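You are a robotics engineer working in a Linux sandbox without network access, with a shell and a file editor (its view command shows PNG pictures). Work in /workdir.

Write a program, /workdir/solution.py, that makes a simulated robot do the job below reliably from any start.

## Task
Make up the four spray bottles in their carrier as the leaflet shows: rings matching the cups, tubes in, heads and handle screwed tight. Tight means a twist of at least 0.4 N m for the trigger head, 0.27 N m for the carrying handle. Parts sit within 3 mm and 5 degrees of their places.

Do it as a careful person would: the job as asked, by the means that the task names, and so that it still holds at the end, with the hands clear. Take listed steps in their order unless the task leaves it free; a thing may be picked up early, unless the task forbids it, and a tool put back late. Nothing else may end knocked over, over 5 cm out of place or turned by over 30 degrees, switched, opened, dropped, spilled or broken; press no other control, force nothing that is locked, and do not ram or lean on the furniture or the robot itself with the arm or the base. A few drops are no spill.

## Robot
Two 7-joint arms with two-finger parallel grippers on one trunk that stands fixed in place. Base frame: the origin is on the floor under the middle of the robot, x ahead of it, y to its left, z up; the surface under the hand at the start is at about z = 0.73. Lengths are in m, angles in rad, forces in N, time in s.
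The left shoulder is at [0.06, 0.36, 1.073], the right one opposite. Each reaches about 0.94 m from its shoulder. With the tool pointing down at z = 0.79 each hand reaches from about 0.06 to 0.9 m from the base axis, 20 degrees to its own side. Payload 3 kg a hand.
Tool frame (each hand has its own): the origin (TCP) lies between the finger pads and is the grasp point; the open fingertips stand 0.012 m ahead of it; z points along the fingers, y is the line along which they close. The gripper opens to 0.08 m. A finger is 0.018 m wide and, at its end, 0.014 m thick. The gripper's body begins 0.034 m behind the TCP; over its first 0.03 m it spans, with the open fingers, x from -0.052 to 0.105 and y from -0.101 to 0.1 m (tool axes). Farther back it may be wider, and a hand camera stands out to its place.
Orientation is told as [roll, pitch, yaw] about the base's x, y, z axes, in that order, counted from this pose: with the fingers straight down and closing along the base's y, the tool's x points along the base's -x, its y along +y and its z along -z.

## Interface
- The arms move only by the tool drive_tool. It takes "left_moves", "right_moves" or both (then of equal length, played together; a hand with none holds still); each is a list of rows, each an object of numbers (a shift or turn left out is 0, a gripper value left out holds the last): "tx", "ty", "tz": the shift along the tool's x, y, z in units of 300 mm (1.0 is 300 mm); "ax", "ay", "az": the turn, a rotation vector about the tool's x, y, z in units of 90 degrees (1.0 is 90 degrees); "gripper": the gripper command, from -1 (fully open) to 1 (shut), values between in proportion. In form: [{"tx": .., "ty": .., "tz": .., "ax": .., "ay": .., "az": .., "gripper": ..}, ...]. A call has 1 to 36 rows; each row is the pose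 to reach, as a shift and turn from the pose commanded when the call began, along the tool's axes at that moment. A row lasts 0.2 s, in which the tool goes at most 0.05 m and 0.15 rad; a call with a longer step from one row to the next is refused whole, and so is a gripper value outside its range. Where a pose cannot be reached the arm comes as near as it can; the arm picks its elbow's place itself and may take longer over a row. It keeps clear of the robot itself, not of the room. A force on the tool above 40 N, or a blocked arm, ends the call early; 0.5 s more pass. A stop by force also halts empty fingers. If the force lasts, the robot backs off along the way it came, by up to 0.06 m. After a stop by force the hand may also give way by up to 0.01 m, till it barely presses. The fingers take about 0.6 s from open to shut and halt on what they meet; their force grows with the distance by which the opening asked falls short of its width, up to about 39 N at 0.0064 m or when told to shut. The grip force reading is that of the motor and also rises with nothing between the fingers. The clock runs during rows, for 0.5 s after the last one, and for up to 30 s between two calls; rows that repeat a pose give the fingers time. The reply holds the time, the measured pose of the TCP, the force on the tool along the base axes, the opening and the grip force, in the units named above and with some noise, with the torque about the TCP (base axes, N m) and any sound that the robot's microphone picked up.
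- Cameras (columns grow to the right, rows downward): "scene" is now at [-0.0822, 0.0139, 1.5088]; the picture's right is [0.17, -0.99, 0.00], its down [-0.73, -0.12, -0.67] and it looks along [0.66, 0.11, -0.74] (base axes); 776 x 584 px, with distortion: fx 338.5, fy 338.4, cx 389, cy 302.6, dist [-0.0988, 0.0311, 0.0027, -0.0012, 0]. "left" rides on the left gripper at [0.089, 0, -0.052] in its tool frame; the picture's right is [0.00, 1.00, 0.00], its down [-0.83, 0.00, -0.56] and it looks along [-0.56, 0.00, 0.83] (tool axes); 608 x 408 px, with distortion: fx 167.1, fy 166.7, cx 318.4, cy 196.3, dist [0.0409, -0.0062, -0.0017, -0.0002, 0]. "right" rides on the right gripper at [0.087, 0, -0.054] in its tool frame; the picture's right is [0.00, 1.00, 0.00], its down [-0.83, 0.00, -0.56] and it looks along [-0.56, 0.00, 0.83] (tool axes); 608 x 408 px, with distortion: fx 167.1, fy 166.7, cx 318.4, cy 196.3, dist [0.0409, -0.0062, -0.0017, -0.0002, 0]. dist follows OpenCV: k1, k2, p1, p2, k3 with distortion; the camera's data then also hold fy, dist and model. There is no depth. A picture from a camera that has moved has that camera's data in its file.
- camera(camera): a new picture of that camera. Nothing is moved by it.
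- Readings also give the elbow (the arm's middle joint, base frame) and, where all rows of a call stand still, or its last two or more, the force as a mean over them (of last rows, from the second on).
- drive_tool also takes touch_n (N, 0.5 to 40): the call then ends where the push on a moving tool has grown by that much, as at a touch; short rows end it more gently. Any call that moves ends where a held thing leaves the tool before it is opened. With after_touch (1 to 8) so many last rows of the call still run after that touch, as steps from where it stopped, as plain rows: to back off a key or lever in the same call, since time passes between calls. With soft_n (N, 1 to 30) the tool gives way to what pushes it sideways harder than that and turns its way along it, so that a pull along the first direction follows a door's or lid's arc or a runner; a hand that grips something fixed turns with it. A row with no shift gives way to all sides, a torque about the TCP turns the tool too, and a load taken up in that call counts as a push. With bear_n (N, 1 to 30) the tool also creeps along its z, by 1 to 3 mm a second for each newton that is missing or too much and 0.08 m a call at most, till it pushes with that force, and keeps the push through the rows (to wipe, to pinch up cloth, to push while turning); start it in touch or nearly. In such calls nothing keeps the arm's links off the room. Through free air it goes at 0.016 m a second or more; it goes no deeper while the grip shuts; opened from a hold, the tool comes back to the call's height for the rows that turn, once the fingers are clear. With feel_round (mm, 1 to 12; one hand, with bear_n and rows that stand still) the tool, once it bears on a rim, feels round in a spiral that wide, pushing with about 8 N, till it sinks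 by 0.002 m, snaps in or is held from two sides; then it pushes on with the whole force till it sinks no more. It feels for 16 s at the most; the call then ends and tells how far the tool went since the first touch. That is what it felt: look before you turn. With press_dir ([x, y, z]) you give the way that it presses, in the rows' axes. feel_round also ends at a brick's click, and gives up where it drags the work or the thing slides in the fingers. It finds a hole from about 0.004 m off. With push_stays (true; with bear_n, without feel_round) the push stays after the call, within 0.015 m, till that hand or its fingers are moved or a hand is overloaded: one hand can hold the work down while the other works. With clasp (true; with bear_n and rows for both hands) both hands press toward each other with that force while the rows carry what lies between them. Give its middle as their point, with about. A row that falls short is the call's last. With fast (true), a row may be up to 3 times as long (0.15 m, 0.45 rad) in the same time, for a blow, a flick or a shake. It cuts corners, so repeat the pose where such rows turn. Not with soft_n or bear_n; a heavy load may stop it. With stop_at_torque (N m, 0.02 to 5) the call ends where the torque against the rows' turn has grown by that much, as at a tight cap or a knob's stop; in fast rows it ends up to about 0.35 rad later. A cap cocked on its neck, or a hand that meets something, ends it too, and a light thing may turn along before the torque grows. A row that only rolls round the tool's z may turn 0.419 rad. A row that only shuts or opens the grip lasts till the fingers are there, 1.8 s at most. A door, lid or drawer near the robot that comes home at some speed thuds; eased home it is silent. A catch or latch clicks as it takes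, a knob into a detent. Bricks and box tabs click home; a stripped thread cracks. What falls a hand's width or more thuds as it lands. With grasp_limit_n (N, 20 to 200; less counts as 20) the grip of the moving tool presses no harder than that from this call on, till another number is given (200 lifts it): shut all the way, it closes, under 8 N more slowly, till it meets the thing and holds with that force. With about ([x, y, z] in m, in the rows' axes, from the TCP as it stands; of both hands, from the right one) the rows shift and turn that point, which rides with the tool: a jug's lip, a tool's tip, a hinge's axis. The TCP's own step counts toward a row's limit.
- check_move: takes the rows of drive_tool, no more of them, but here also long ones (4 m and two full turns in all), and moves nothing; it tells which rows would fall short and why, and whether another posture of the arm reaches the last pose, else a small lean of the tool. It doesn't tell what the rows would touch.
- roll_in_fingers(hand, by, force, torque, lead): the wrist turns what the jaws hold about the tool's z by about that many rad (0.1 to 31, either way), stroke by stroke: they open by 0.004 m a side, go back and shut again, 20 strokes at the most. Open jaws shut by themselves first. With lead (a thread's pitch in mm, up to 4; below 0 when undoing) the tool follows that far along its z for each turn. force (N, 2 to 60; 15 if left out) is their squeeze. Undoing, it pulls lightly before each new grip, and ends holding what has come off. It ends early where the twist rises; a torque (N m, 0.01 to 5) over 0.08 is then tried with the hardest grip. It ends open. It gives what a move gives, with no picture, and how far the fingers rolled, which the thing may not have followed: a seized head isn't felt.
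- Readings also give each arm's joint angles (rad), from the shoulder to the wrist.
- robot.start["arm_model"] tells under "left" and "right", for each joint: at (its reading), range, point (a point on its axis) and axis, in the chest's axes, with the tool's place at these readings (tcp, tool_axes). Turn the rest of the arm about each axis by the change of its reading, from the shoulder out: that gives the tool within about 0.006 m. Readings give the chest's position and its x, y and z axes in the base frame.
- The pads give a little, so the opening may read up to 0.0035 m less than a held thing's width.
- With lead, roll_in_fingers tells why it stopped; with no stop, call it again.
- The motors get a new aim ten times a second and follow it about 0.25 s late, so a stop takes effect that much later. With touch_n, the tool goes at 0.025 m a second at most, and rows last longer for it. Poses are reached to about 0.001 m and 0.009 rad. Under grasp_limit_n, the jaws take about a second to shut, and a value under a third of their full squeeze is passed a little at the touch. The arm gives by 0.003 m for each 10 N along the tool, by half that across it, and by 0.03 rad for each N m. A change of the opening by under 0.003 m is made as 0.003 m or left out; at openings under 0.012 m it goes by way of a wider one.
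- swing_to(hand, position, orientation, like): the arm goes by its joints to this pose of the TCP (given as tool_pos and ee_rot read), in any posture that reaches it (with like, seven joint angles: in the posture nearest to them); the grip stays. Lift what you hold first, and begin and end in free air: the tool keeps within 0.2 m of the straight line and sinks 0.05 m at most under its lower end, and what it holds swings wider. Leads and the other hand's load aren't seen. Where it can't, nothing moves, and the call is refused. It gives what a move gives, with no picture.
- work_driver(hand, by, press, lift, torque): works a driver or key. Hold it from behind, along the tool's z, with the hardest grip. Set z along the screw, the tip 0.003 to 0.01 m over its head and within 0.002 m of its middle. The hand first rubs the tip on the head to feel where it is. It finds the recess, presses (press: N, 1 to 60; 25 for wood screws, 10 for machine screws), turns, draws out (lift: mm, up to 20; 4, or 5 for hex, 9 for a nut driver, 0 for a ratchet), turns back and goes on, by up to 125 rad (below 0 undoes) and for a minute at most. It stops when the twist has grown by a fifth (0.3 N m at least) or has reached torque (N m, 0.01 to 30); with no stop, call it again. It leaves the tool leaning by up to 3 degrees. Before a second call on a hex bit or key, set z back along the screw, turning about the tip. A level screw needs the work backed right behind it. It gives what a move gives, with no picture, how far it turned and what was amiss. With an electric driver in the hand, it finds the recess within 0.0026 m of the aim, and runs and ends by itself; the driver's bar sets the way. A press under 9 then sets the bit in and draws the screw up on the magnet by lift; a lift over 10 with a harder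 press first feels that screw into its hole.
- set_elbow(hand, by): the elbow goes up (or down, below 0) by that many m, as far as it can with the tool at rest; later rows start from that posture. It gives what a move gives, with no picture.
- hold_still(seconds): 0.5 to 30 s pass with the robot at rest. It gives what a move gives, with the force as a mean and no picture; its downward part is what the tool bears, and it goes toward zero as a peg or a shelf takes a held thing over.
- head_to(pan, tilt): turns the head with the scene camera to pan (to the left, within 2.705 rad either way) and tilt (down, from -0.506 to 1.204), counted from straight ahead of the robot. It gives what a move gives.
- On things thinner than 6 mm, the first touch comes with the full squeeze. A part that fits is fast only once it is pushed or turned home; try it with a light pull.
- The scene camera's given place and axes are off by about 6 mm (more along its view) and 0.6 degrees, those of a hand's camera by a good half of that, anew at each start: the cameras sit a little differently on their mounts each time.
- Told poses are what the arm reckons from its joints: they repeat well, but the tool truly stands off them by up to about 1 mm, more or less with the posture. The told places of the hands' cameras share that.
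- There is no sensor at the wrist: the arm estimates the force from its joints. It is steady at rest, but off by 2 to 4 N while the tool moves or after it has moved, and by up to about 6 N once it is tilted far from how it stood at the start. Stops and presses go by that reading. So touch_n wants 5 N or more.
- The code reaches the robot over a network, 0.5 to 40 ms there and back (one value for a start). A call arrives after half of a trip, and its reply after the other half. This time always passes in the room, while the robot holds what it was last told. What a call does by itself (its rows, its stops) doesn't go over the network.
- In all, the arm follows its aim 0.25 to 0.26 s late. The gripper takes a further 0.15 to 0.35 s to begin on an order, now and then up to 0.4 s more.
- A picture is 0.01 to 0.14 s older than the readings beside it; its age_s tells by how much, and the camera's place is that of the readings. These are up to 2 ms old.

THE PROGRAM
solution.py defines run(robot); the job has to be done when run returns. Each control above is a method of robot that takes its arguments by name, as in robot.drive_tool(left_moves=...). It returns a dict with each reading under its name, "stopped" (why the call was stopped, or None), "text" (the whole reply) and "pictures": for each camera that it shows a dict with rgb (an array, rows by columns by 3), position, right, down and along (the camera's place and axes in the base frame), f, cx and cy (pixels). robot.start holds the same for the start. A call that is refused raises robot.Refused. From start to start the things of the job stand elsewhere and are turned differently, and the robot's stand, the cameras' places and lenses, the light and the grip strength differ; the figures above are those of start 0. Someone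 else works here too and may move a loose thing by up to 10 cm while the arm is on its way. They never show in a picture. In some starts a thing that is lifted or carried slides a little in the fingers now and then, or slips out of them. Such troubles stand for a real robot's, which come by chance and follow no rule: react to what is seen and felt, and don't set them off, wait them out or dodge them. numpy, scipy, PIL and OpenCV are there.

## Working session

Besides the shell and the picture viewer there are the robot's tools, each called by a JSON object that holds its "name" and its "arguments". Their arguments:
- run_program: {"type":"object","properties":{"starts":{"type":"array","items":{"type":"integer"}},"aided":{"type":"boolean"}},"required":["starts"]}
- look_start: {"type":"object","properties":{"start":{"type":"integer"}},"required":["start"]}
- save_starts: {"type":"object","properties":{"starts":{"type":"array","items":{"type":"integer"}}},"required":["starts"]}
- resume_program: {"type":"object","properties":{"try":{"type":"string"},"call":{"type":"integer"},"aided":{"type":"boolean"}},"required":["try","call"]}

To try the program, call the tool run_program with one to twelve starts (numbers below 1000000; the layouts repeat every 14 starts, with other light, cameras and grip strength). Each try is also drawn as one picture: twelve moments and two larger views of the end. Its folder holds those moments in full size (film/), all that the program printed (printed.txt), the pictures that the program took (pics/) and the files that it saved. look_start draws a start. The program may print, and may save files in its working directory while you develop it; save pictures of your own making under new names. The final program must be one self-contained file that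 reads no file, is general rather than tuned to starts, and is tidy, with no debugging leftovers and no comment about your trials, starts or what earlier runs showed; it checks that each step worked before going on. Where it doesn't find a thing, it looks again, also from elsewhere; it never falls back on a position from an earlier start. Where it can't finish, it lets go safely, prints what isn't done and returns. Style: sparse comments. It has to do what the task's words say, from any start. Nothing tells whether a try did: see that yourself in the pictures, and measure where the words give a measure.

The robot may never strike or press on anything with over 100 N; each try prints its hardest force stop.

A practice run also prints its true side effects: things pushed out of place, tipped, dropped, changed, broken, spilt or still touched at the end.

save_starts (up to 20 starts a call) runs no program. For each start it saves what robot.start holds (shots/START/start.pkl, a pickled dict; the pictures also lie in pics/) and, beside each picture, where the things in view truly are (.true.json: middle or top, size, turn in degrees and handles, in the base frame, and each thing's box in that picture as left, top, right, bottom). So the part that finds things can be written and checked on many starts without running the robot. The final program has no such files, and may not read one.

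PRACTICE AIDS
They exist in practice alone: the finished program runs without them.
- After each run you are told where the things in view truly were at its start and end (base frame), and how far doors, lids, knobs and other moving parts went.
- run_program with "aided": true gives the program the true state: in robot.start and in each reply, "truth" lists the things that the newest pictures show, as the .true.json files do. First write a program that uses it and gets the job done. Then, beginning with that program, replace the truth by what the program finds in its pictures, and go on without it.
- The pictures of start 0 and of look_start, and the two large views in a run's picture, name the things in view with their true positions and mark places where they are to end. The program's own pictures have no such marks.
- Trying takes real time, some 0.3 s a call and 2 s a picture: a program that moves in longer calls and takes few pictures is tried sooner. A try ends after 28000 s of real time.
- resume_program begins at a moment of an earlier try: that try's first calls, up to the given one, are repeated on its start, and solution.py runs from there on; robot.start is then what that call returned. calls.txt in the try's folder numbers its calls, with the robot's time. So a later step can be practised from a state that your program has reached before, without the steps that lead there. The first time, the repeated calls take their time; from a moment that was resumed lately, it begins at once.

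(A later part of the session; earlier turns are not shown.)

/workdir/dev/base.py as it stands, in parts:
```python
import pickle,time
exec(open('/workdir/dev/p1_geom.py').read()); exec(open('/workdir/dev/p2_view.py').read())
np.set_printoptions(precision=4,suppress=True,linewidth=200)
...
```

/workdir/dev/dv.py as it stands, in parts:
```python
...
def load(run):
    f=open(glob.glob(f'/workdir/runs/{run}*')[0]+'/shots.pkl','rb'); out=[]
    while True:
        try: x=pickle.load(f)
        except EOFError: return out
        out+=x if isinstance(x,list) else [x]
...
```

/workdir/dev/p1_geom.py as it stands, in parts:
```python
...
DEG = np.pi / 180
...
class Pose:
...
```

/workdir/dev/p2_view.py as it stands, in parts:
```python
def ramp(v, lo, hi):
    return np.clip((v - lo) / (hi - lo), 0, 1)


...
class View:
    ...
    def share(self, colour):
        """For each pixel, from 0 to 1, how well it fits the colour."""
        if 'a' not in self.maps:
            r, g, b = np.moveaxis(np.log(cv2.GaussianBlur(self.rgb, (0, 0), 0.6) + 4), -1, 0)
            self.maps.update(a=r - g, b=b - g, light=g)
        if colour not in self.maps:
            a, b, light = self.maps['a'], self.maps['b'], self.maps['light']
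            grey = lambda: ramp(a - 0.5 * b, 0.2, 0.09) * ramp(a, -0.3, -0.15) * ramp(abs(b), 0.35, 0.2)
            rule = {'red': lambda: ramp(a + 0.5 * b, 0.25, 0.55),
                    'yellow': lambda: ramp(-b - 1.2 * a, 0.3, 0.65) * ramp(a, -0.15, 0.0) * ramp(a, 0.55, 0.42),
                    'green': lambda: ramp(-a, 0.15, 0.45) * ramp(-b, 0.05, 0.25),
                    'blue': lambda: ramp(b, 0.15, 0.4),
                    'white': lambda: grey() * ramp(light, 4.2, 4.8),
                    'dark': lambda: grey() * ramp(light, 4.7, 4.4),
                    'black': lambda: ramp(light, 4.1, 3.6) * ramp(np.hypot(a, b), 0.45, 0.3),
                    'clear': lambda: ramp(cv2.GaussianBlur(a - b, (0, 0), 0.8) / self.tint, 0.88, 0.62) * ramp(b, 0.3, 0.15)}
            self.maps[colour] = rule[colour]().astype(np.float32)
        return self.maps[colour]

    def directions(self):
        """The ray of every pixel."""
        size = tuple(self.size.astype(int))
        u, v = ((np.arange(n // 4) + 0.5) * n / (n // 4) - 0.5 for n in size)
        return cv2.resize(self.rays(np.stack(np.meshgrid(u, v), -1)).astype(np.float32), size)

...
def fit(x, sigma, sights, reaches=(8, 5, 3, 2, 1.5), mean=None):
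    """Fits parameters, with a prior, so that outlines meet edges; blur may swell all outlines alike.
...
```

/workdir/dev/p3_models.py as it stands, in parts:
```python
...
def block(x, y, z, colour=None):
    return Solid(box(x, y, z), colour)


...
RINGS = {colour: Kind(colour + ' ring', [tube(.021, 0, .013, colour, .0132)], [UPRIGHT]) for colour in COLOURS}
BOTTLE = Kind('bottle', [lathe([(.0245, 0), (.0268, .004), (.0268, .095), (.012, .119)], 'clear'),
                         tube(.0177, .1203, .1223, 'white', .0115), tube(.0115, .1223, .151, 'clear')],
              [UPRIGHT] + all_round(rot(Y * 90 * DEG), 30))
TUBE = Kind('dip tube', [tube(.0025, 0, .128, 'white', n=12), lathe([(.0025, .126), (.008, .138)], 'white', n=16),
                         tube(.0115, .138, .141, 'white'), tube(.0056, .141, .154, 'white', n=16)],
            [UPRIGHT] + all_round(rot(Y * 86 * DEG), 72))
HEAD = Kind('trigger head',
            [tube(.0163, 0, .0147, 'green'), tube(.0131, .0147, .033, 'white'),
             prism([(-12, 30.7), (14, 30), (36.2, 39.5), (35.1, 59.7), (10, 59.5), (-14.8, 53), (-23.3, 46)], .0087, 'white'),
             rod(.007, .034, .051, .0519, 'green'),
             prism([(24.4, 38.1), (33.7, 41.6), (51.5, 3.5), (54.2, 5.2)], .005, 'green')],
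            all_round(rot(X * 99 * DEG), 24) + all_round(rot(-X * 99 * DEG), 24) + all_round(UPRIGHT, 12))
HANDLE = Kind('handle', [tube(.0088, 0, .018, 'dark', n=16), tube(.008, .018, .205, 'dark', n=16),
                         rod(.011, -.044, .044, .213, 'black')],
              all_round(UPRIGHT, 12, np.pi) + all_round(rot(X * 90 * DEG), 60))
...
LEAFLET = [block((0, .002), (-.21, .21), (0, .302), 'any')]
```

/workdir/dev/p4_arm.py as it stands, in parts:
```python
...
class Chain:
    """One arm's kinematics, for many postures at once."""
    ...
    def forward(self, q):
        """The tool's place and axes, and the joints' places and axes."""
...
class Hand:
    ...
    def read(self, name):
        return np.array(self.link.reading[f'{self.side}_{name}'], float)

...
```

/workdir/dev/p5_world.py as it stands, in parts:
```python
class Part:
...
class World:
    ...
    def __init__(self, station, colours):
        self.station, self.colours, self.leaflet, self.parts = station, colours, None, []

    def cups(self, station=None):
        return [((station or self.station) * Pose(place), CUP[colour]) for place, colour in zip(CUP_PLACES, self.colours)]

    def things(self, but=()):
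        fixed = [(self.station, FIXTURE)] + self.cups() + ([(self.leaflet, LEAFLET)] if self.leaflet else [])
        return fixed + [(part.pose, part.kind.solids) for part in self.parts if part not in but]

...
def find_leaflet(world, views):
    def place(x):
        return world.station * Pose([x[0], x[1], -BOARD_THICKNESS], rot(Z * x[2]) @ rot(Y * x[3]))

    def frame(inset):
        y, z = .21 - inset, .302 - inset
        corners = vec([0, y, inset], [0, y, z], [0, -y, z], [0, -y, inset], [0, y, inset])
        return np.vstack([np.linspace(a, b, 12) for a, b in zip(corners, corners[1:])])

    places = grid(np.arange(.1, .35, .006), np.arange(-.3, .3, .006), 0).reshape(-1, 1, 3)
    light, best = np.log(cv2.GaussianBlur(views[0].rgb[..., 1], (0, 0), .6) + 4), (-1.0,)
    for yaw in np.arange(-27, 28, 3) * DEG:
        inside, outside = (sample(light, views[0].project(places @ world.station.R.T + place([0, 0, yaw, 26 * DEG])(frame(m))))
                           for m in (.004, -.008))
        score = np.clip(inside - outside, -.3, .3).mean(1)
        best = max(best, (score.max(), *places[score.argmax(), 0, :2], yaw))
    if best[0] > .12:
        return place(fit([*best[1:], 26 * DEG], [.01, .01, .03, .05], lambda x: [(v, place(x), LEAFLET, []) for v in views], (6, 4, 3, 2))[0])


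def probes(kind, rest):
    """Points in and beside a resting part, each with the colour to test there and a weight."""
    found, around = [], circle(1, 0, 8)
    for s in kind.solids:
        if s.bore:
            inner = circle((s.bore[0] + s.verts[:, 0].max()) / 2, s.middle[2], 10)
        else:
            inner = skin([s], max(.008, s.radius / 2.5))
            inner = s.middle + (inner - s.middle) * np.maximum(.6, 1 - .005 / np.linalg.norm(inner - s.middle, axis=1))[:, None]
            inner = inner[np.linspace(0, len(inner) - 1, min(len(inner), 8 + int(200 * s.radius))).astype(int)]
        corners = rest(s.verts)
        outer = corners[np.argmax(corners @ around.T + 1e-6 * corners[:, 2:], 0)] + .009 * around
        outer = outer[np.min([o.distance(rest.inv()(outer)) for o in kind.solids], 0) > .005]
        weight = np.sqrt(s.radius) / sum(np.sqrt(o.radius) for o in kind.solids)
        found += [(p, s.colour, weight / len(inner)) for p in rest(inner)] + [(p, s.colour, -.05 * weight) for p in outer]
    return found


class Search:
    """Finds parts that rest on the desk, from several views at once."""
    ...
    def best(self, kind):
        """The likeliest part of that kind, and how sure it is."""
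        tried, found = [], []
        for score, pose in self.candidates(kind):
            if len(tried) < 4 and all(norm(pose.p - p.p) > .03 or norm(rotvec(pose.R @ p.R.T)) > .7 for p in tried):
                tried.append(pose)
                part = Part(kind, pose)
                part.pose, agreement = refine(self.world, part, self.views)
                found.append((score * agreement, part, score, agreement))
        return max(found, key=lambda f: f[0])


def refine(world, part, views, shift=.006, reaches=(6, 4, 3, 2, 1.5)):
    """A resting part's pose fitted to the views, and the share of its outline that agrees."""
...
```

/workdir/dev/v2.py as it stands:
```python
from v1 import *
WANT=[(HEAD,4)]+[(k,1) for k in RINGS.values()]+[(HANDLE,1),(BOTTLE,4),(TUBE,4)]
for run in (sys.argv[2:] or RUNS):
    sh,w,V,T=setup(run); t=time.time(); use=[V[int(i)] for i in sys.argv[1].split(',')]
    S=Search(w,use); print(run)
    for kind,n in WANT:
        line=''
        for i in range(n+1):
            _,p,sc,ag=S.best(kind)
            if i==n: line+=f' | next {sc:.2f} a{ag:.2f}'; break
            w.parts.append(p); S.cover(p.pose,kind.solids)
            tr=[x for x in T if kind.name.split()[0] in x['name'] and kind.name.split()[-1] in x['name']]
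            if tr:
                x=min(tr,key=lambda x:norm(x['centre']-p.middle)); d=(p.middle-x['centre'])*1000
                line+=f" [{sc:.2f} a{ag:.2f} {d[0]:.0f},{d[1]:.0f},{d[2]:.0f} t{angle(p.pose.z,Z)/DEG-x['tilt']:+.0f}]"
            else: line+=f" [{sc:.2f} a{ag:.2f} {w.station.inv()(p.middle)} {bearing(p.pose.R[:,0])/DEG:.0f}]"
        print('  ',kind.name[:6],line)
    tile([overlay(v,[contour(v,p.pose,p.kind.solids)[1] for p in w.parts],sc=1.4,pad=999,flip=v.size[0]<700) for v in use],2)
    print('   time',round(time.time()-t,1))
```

View /workdir/dev/a.png

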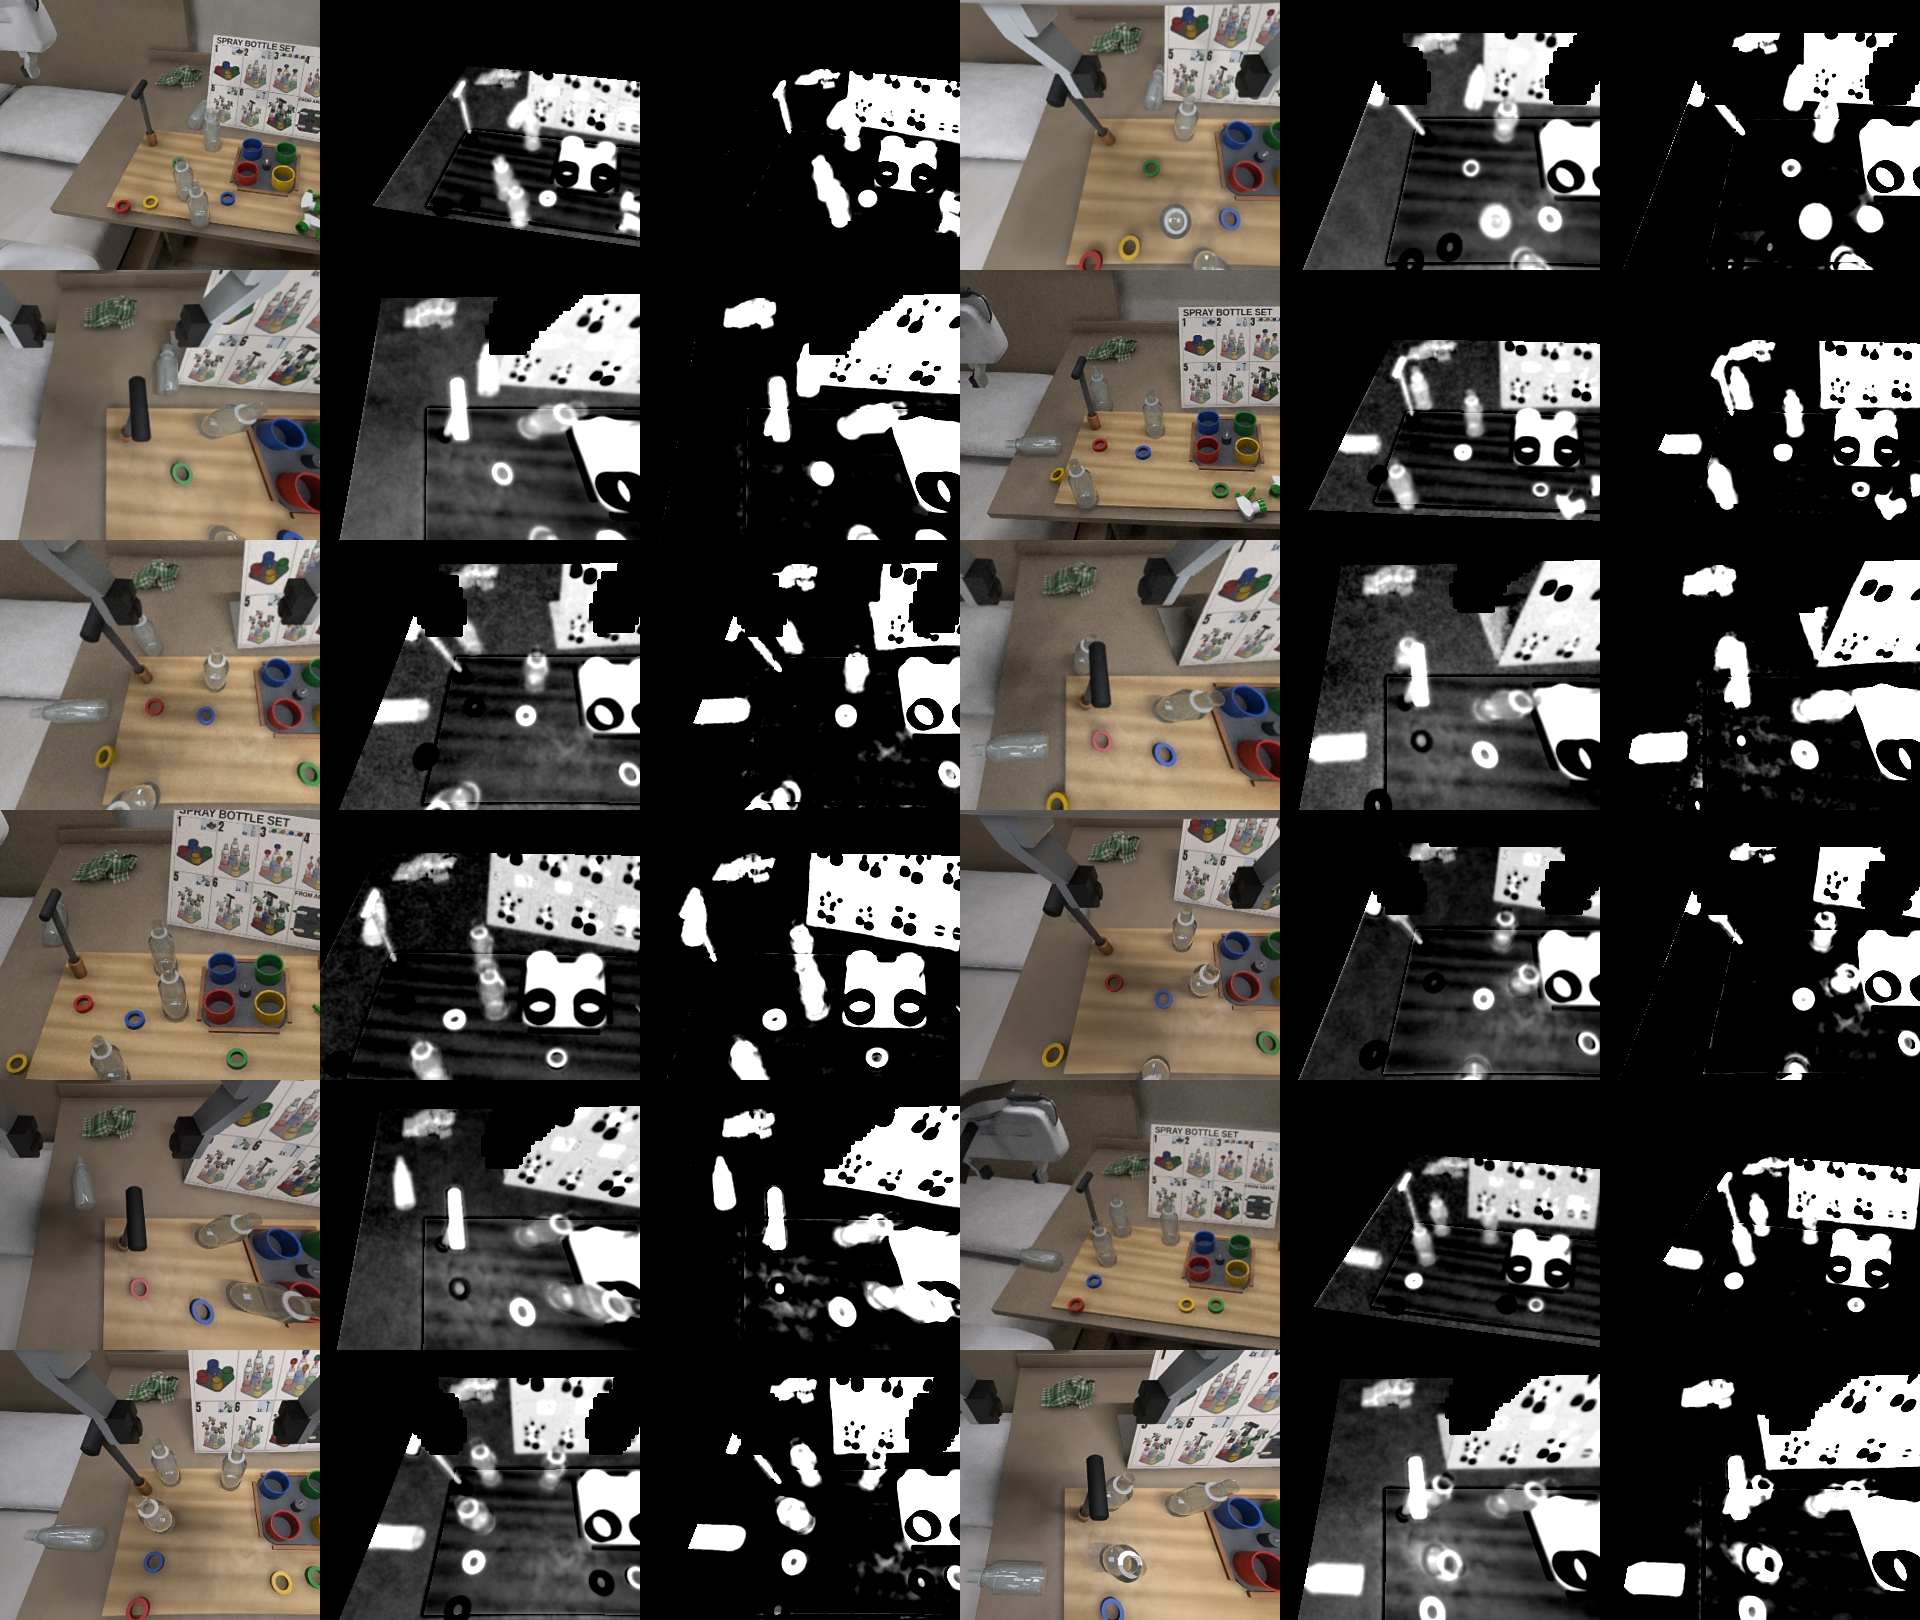

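```bash
cd /workdir/dev; python3 - <<'EOF'
s=open('p2_view.py').read()
s=s.replace("""                    'clear': lambda: ramp(cv2.GaussianBlur(a - b, (0, 0), 0.8) / self.tint, 0.88, 0.62) * ramp(b, 0.3, 0.15)}""",
"""                    'clear': lambda: ramp(self.warmth(a - b), 0.88, 0.62) * ramp(b, 0.3, 0.15)}""")
s=s.replace("""    def directions(self):""","""    def warmth(self, tint):
        \"\"\"Red over blue, as a share of what the bare board or desk has thereabouts.\"\"\"
        ratio = cv2.GaussianBlur(tint, (0, 0), 0.8) / self.tint
        small = cv2.resize(np.minimum(ratio, 1.05) * self.ground, None, fx=0.25, fy=0.25, interpolation=cv2.INTER_AREA)
        bare = cv2.morphologyEx(cv2.medianBlur(small, 3), cv2.MORPH_CLOSE, cv2.getStructuringElement(cv2.MORPH_ELLIPSE, (15, 15)))
        return ratio / cv2.resize(bare, ratio.shape[::-1]).clip(0.75, 1.05)

    def directions(self):""")
s=s.replace("'white': lambda: grey() * ramp(light, 4.2, 4.8)","'white': lambda: grey() * ramp(light, 4.3, 4.9)").replace("ramp(a - 0.5 * b, 0.2, 0.09)","ramp(a - 0.5 * b, 0.17, 0.07)")
open('p2_view.py','w').write(s)
s=open('p5_world.py').read()
s=s.replace("weight = np.sqrt(s.radius) / sum(np.sqrt(o.radius) for o in kind.solids)","weight = s.radius ** 1.5 / sum(o.radius ** 1.5 for o in kind.solids)")
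s=s.replace("""[(self.leaflet, LEAFLET)] if self.leaflet else [])""","""self.leaflet""").replace("self.cups() + (self.leaflet","self.cups() + self.leaflet").replace("colours, None, []","colours, [], []")
s=s.replace("""    if best[0] > .12:
        return place(fit([*best[1:], 26 * DEG], [.01, .01, .03, .05], lambda x: [(v, place(x), LEAFLET, []) for v in views], (6, 4, 3, 2))[0])
""","""    if best[0] < .12:
        return []
    x = fit([*best[1:], 26 * DEG], [.01, .01, .03, .05], lambda x: [(v, place(x), LEAFLET, []) for v in views], (6, 4, 3, 2))[0]
    return [(place(x), LEAFLET), (place(x * [1, 1, 1, 0]), LEAFLET_FOOT)]
""")
s=s.replace("found.append((score * agreement, part, score, agreement))","found.append((score * (agreement + .3), part, score, agreement))")
open('p5_world.py','w').write(s)
open('p3_models.py','a').write("LEAFLET_FOOT = [block((0, .15), (-.21, .21), (0, .003))]\n")
s=open('v2.py').read()
s=s.replace("WANT=[(HEAD,4)]+[(k,1) for k in RINGS.values()]+[(HANDLE,1),(BOTTLE,4),(TUBE,4)]","WANT=[(HEAD,4)]+[(k,1) for k in RINGS.values()]+[(BOTTLE,4)]")
s=s.replace("    S=Search(w,use); print(run)","""    print(run,end=' ')
    for k,p in [(HANDLE,[.05,.385,0])]+[(TUBE,[.09,y,0]) for y in (-.1975,-.2525,-.3075,-.3625)]:
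        w.parts.append(Part(k,w.station*Pose(p))); pose,ag=refine(w,w.parts[-1],use,.003,(3,2,1.5)); print(round(ag,2),end=' ')
    S=Search(w,use); print()""")
s=s.replace("        print('  ',kind.name[:6],line)","        if n>1: print('  ',kind.name[:6],line)")
open('v2.py','w').write(s)
EOF
python3 v2.py 0,1,4,5,6,9,10 018_start2 018_start3 019_start26 019_start19 > /tmp/o1 & python3 v2.py 0,1,4,5,6,9,10 019_start20 019_start22 019_start24 019_start27 018_start0 >/tmp/o2; wait; cat /tmp/o1 /tmp/o2
```

```text
018_start2 0.66 0.4 0.42 0.45 0.55 
   trigge  [0.66 a0.77 -0,-1,0 t-0] [0.64 a0.67 -0,0,2 t-2] [0.57 a0.69 -1,-1,1 t-1] [0.55 a0.65 0,-1,2 t-1] | next 0.38 a0.10
   bottle  [0.78 a0.56 0,-1,1 t-1] [0.67 a0.56 0,-1,1 t+0] [0.66 a0.52 -0,-1,1 t+0] [0.56 a0.53 -0,-1,1 t+0] | next 0.28 a0.37
   time 10.1
018_start3 0.57 0.43 0.44 0.51 0.38 
   trigge  [0.62 a0.77 1,0,1 t-1] [0.65 a0.66 1,-2,-1 t-1] [0.54 a0.82 1,-0,1 t-1] [0.62 a0.61 1,0,1 t-0] | next 0.28 a0.05
   bottle  [0.71 a0.58 0,2,2 t+0] [0.68 a0.63 1,2,1 t+0] [0.59 a0.53 1,2,1 t+0] [0.50 a0.58 2,1,-0 t+0] | next 0.24 a0.34
   time 8.5
019_start26 0.61 0.51 0.59 0.66 0.71 
   trigge  [0.66 a0.68 -0,1,0 t+1] [0.65 a0.64 1,1,2 t-1] [0.63 a0.63 -1,1,1 t-1] [0.60 a0.67 -0,0,-2 t-1] | next 0.39 a0.09
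   bottle  [0.72 a0.67 -1,4,-1 t-0] [0.74 a0.64 -0,1,1 t+0] [0.79 a0.55 -0,3,1 t-0] [0.70 a0.62 -1,3,1 t+0] | next 0.27 a0.48
   time 9.0
019_start19 0.69 0.44 0.57 0.59 0.7 
   trigge  [0.70 a0.66 -0,0,0 t-1] [0.65 a0.65 -0,1,0 t-0] [0.65 a0.64 1,1,-1 t-2] [0.65 a0.61 -1,2,1 t-1] | next 0.31 a0.06
   bottle  [0.76 a0.51 -0,2,2 t+0] [0.76 a0.55 -0,2,1 t+0] [0.73 a0.68 0,2,0 t+0] [0.68 a0.60 0,2,0 t+0] | next 0.25 a0.41
   time 9.1
019_start20 0.61 0.29 0.29 0.3 0.27 
   trigge  [0.63 a0.68 1,-1,2 t-1] [0.61 a0.65 1,-0,0 t-2] [0.58 a0.68 0,1,4 t-1] [0.49 a0.63 2,-1,-1 t-1] | next 0.37 a0.06
   bottle  [0.72 a0.70 -0,4,-0 t-0] [0.68 a0.56 2,2,1 t+0] [0.65 a0.51 1,3,1 t+0] [0.60 a0.47 2,2,0 t+0] | next 0.26 a0.54
   time 10.0
019_start22 0.54 0.24 0.31 0.3 0.37 
   trigge  [0.63 a0.73 0,0,2 t-0] [0.62 a0.67 0,0,0 t-0] [0.59 a0.65 -1,0,3 t+1] [0.57 a0.55 -1,-0,4 t+1] | next 0.33 a0.13
   bottle  [0.69 a0.50 2,-2,0 t-1] [0.63 a0.46 -1,-2,1 t+0] [0.53 a0.41 -0,-1,1 t+1] [0.52 a0.65 0,-0,0 t+0] | next 0.39 a0.35
   time 8.3
019_start24 0.62 0.49 0.5 0.48 0.55 
   trigge  [0.65 a0.75 -0,1,1 t-0] [0.66 a0.67 -1,0,1 t-1] [0.59 a0.70 -0,-0,-1 t-1] [0.59 a0.65 0,1,1 t-1] | next 0.37 a0.08
   bottle  [0.75 a0.60 -0,2,1 t+0] [0.61 a0.82 -1,1,1 t+0] [0.70 a0.64 -1,4,-0 t-0] [0.61 a0.53 -1,2,2 t+0] | next 0.32 a0.30
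   time 8.1
019_start27 0.62 0.62 0.54 0.65 0.71 
   trigge  [0.73 a0.63 0,0,2 t-1] [0.61 a0.72 0,-1,-0 t-4] [0.56 a0.67 -0,-1,-0 t-4] [0.52 a0.72 -0,-1,-0 t-0] | next 0.38 a0.09
   bottle  [0.79 a0.73 1,1,1 t+0] [0.72 a0.69 0,2,-1 t+0] [0.77 a0.60 -1,2,3 t+0] [0.76 a0.64 0,1,1 t+0] | next 0.26 a0.52
   time 8.5
018_start0 0.69 0.53 0.6 0.65 0.63 
   trigge  [0.65 a0.77 -1,-0,1 t-1] [0.61 a0.76 -1,0,3 t+2] [0.59 a0.79 -1,1,2 t+4] [0.57 a0.59 -0,-0,2 t-1] | next 0.44 a0.07
   bottle  [0.77 a0.67 -1,-1,2 t+0] [0.74 a0.61 -1,-2,2 t+0] [0.73 a0.54 -1,-1,2 t+1] [0.53 a0.62 -1,-0,4 t+0] | next 0.26 a0.48
   time 8.0
```

```bash
cd /workdir/dev; cat > w0.py <<'EOF'
from dv import *
st=pickle.load(open(sorted(glob.glob('/workdir/shots/*/start.pkl'))[0],'rb'))
for side in ('left','right'):
    c=Chain(st['arm_model'][side],Pose(st['chest position'],np.transpose(st['chest axes'])))
    print(c.range.T); p,R,pts,ax=c.forward(np.array([[0,0,0,2.,0,1.14,0]])); print(p,R[0],'\n',np.c_[pts[0],ax[0]])
print(st['head pan, tilt'], st.keys())
EOF
python3 w0.py; grep -h -i -A3 "joint" ../runs/013_start1/printed.txt | head -20; grep -v '^$' ../runs/013_start1/printed.txt | cut -c1-200 | head -40; cat e1.py
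```

```text
[[-2.8623 -1.7279 -2.8623  0.1047 -2.8623 -0.576  -3.6477]
 [ 2.8623  1.7279  2.8623  3.0369  2.8623  3.1241  2.0769]]
[[0.6142 0.3599 1.0975]] [[-1.      0.0002  0.0016]
 [ 0.0002  1.     -0.    ]
 [-0.0016 -0.     -1.    ]] 
 [[ 0.06    0.3599  1.0731  0.      0.     -1.    ]
 [ 0.06    0.3599  1.0731  0.0001  1.      0.    ]
 [ 0.06    0.3599  1.3891 -0.      0.     -1.    ]
 [ 0.1425  0.3599  1.3891  0.0001  1.     -0.    ]
 [ 0.5259  0.3599  1.3043 -0.9093  0.      0.4162]
 [ 0.5259  0.3599  1.3043  0.0001  1.     -0.    ]
 [ 0.6141  0.3599  1.1975 -0.0016  0.      1.    ]]
[[-2.8623 -1.7279 -2.8623  0.1047 -2.8623 -0.576  -3.6477]
 [ 2.8623  1.7279  2.8623  3.0369  2.8623  3.1241  2.0769]]
[[ 0.6143 -0.3601  1.0976]] [[-1.     -0.      0.0016]
 [-0.      1.     -0.0001]
 [-0.0016 -0.0001 -1.    ]] 
 [[ 0.06   -0.3601  1.0731  0.      0.      1.    ]
 [ 0.06   -0.3601  1.0731 -0.      1.      0.    ]
 [ 0.06   -0.3601  1.3891 -0.      0.      1.    ]
 [ 0.1425 -0.3601  1.3891 -0.0001  1.      0.    ]
 [ 0.526  -0.3601  1.3044  0.9093  0.     -0.4161]
 [ 0.526  -0.3601  1.3044 -0.0001  1.     -0.0001]
 [ 0.6142 -0.3601  1.1976  0.0016 -0.0001 -1.    ]]
[0.169, 0.834] dict_keys(['stopped', 'text', 't', 'left_tool_pos', 'left_ee_rot', 'left_ft_force', 'left_torque', 'left_finger_gap', 'left_grip_force', 'left_joint angles', 'left_elbow', 'right_tool_pos', 'right_ee_rot', 'right_ft_force', 'right_torque', 'right_finger_gap', 'right_grip_force', 'right_joint angles', 'right_elbow', 'chest position', 'chest axes', 'head pan, tilt', 'pictures', 'arm_model'])
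start r [0.5898 0.0052 0.9322] [  1.2  -0.7 -88.1] F [-0.6, 0.6, 29.7] T [-0.17, 0.33, 0.17] gap 0.0177 32.7
eased r [0.5891 0.0042 0.9321] [  1.3  -0.4 -88.4] F [1.8, 1.2, 14.0] T [0.13, 0.14, 0.09] gap 0.0177 33.2
eased r [0.5891 0.0038 0.9321] [  1.2  -0.4 -88.5] F [1.8, 1.1, 12.4] T [0.15, 0.16, 0.05] gap 0.0177 32.7
a [('clear', [0.59, 0.003, 0.822], 38.0, 1), ('trigg', [0.589, 0.018, 0.915], -88.0, 1)]
back r [0.5896 0.0027 0.9321] [ 1.  -0.7 89.3] F [1.1, -1.1, 12.8] T [0.13, -0.01, 0.07] gap 0.0177 32.6
b [('clear', [0.59, 0.004, 0.822], -145.0, 0), ('trigg', [0.59, -0.011, 0.915], 89.0, 0)]
[-0.113, -0.487, 0.344, 2.457, 0.175, 1.155, 0.12]
<frozen runpy>:88: UserWarning: Gimbal lock detected. Setting third angle to zero since it is not possible to uniquely determine all angles.
swung l [0.4998 0.15   1.0501] [ 30.6  90.  150.3] F [3.1, 0.0, -0.9] T [-0.04, 0.19, -0.51] gap 0.0603 0.1
[0.187, -0.19, -0.019, 2.733, 2.164, 1.199, 0.487] 196.8
[0.284, 0.595, 0.028, 2.356, 2.393, 1.417, 0.117]
at l [0.5858 0.0039 0.8398] [-37.1  89.9  82.6] F [2.4, -0.1, -0.7] T [-0.08, 0.25, -0.49] gap 0.0752 0.0
[0.337, 0.668, 0.082, 2.178, 2.461, 1.304, 0.143]
gripped l [0.5875 0.0054 0.8407] [-26.6  89.9  93.4] F [3.4, 1.7, 1.1] T [-0.1, 0.44, -0.43] gap 0.0529 32.7
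 r [0.589  0.0027 0.9321] [ 1.1 -0.6 89.5] F [-0.7, -1.6, 12.4] T [0.01, -0.15, 0.09] gap 0.0177 33.0
c [('clear', [0.588, 0.004, 0.822], -145.0, 0), ('trigg', [0.589, -0.011, 0.915], 89.0, 0)]
0 yaw 87.9 TR [-0.14, 0.1, 0.29] TL [-0.08, 0.31, -0.68] F [0.8, -1.9, 12.5] 0.0177 0.932 []
1 yaw 86.2 TR [0.12, 0.07, 0.43] TL [-0.1, 0.4, -0.73] F [-1.4, -2.5, 12.3] 0.0177 0.9321 []
2 yaw 84.2 TR [-0.02, -0.1, 0.39] TL [-0.08, 0.32, -0.9] F [0.2, -3.0, 11.8] 0.0177 0.9319 []
    [('clear', [0.588, 0.004, 0.822], -146.0, 0), ('trigg', [0.587, -0.011, 0.915], 85.0, 0)]
3 yaw 82.5 TR [-0.18, -0.12, 0.54] TL [-0.19, 0.48, -1.0] F [-1.7, -4.0, 12.2] 0.0177 0.932 []
4 yaw 80.5 TR [0.13, -0.2, 0.8] TL [-0.22, 0.38, -1.23] F [-3.4, -3.3, 11.4] 0.0177 0.932 []
5 yaw 78.7 TR [0.03, -0.29, 0.67] TL [-0.22, 0.37, -1.27] F [-2.0, -3.1, 11.6] 0.0177 0.932 []
    [('clear', [0.588, 0.004, 0.822], -146.0, 1), ('trigg', [0.586, -0.011, 0.915], 80.0, 1)]
6 yaw 76.9 TR [0.0, -0.07, 0.75] TL [-0.14, 0.42, -1.28] F [-2.3, -2.0, 11.5] 0.0177 0.932 []
7 yaw 74.8 TR [0.09, -0.08, 0.58] TL [-0.16, 0.39, -1.15] F [-2.2, -2.1, 11.6] 0.0177 0.9322 []
8 yaw 72.8 TR [0.28, -0.18, 0.72] TL [-0.09, 0.38, -1.36] F [-1.3, -3.6, 11.1] 0.0177 0.9322 []
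    [('clear', [0.587, 0.005, 0.822], -150.0, 1), ('trigg', [0.584, -0.01, 0.915], 74.0, 1)]
9 yaw 70.9 TR [0.1, -0.12, 0.87] TL [-0.04, 0.38, -1.36] F [-1.0, -3.1, 11.8] 0.0177 0.9322 []
10 yaw 69.0 TR [-0.03, -0.07, 0.86] TL [-0.07, 0.34, -1.35] F [-1.7, -3.4, 11.4] 0.0179 0.9322 []
11 yaw 67.2 TR [-0.03, -0.07, 0.97] TL [-0.08, 0.38, -1.39] F [-2.3, -3.1, 12.5] 0.0182 0.9322 []
    [('clear', [0.587, 0.005, 0.822], -151.0, 1), ('trigg', [0.583, -0.01, 0.915], 70.0, 1)]
12 yaw 63.0 TR [0.01, -0.04, 0.94] TL [-0.06, 0.4, -1.52] F [-1.9, -2.4, 12.6] 0.0186 0.9321 []
13 yaw 59.4 TR [0.12, 0.06, 1.13] TL [-0.05, 0.38, -1.6] F [-0.7, -3.7, 12.4] 0.0191 0.9321 []
14 yaw 55.6 TR [-0.24, -0.07, 1.07] TL [-0.05, 0.33, -1.61] F [-0.4, -2.2, 12.6] 0.02 0.932 []
    [('clear', [0.587, 0.005, 0.822], -153.0, 1), ('trigg', [0.581, -0.009, 0.915], 64.0, 1)]
15 yaw 51.7 TR [0.0, 0.1, 1.18] TL [-0.08, 0.29, -1.71] F [-0.9, -2.4, 12.3] 0.0207 0.9319 []
16 yaw 47.9 TR [-0.13, -0.13, 1.33] TL [-0.09, 0.35, -1.75] F [-1.7, -2.2, 10.7] 0.0214 0.9319 []
17 yaw 44.0 TR [0.0, 0.03, 1.4] TL [-0.11, 0.31, -1.86] F [-1.1, -2.2, 10.8] 0.0221 0.9319 []
    [('clear', [0.586, 0.004, 0.822], -154.0, 1), ('trigg', [0.58, -0.009, 0.915], 58.0, 1)]
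def run(robot):
    b=Bot(robot); L,R='left','right'
    def full(tag):
        l=b.last; print(tag,l['t'],l['left_tool_pos'],np.round(np.array(l['left_ee_rot'])/DEG,1),l['left_ft_force'],l['left_finger_gap'],[x for x in l['text'].split('\n') if not x.startswith(('t:','left_','right_','chest','head pan','left joints','right joints','stops so'))])
    b.move(R,[.6,-.3,1.0]); full('start')
    b.do('hold_still',seconds=1); full('still')
    b.rel(L,w=[0,0,np.pi],tool=True,astep=.4,bear_n=8,stop_at_torque=.45); full('turn')
    b.do('hold_still',seconds=1); full('still')
    b.grip(L,.05); full('open')
    b.do('hold_still',seconds=1); full('still')
    b.rel(L,[0,0,.032]); full('lift')
    b.do('hold_still',seconds=1); full('still')
    b.rel(L,[0,0,.032]); full('lift')
    b.do('hold_still',seconds=1); full('still')
    b.rel(L,w=[0,0,-np.pi],tool=True,astep=.4); full('back')
    b.do('hold_still',seconds=1); full('still')
    b.rel(L,[0,0,-.032]); full('sink')
    b.do('hold_still',seconds=1); full('still')
    b.rel(L,[0,0,.2],step=.05); full('lift')
    b.do('hold_still',seconds=1); full('still')
    b.rel(L,[0,.3,0],step=.05); full('side')
    b.do('hold_still',seconds=1); full('still')
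    print(b.last.keys())
    print(robot.check_move(left_moves=[dict(tx=.3),dict(tx=.3,az=3.0),dict(tx=-2.0)]))
```

```bash
cd /workdir; ls runs/013_start1 runs/013_start1/pics runs/013_start1/film; python3 - <<'EOF'
import cv2,glob,numpy as np
f=sorted(glob.glob('/workdir/runs/013_start1/film/*'))
ims=[cv2.imread(x) for x in (f[3],f[8])]
print([i.shape for i in ims])
cv2.imwrite('/workdir/dev/a.png',np.hstack(ims))
EOF
```

```text
runs/013_start1:
calls.txt
film
film.png
pics
printed.txt
shots.pkl
solution.py

runs/013_start1/film:
00_135s.png
01_152s.png
02_160s.png
03_179s.png
04_189s.png
05_201s.png
06_203s.png
07_207s.png
08_213s.png
09_220s.png
10_224s.png
11_228s.png

runs/013_start1/pics:
185_scene.json
185_scene.png
187_scene.json
187_scene.png
196_scene.json
196_scene.png
197_scene.json
197_scene.png
198_left.json
198_left.png
199_right.json
199_right.png
203_scene.json
203_scene.png
207_scene.json
207_scene.png
211_scene.json
211_scene.png
215_scene.json
215_scene.png
219_scene.json
219_scene.png
223_scene.json
223_scene.png
227_scene.json
227_scene.png
[(400, 640, 3), (400, 640, 3)]
```

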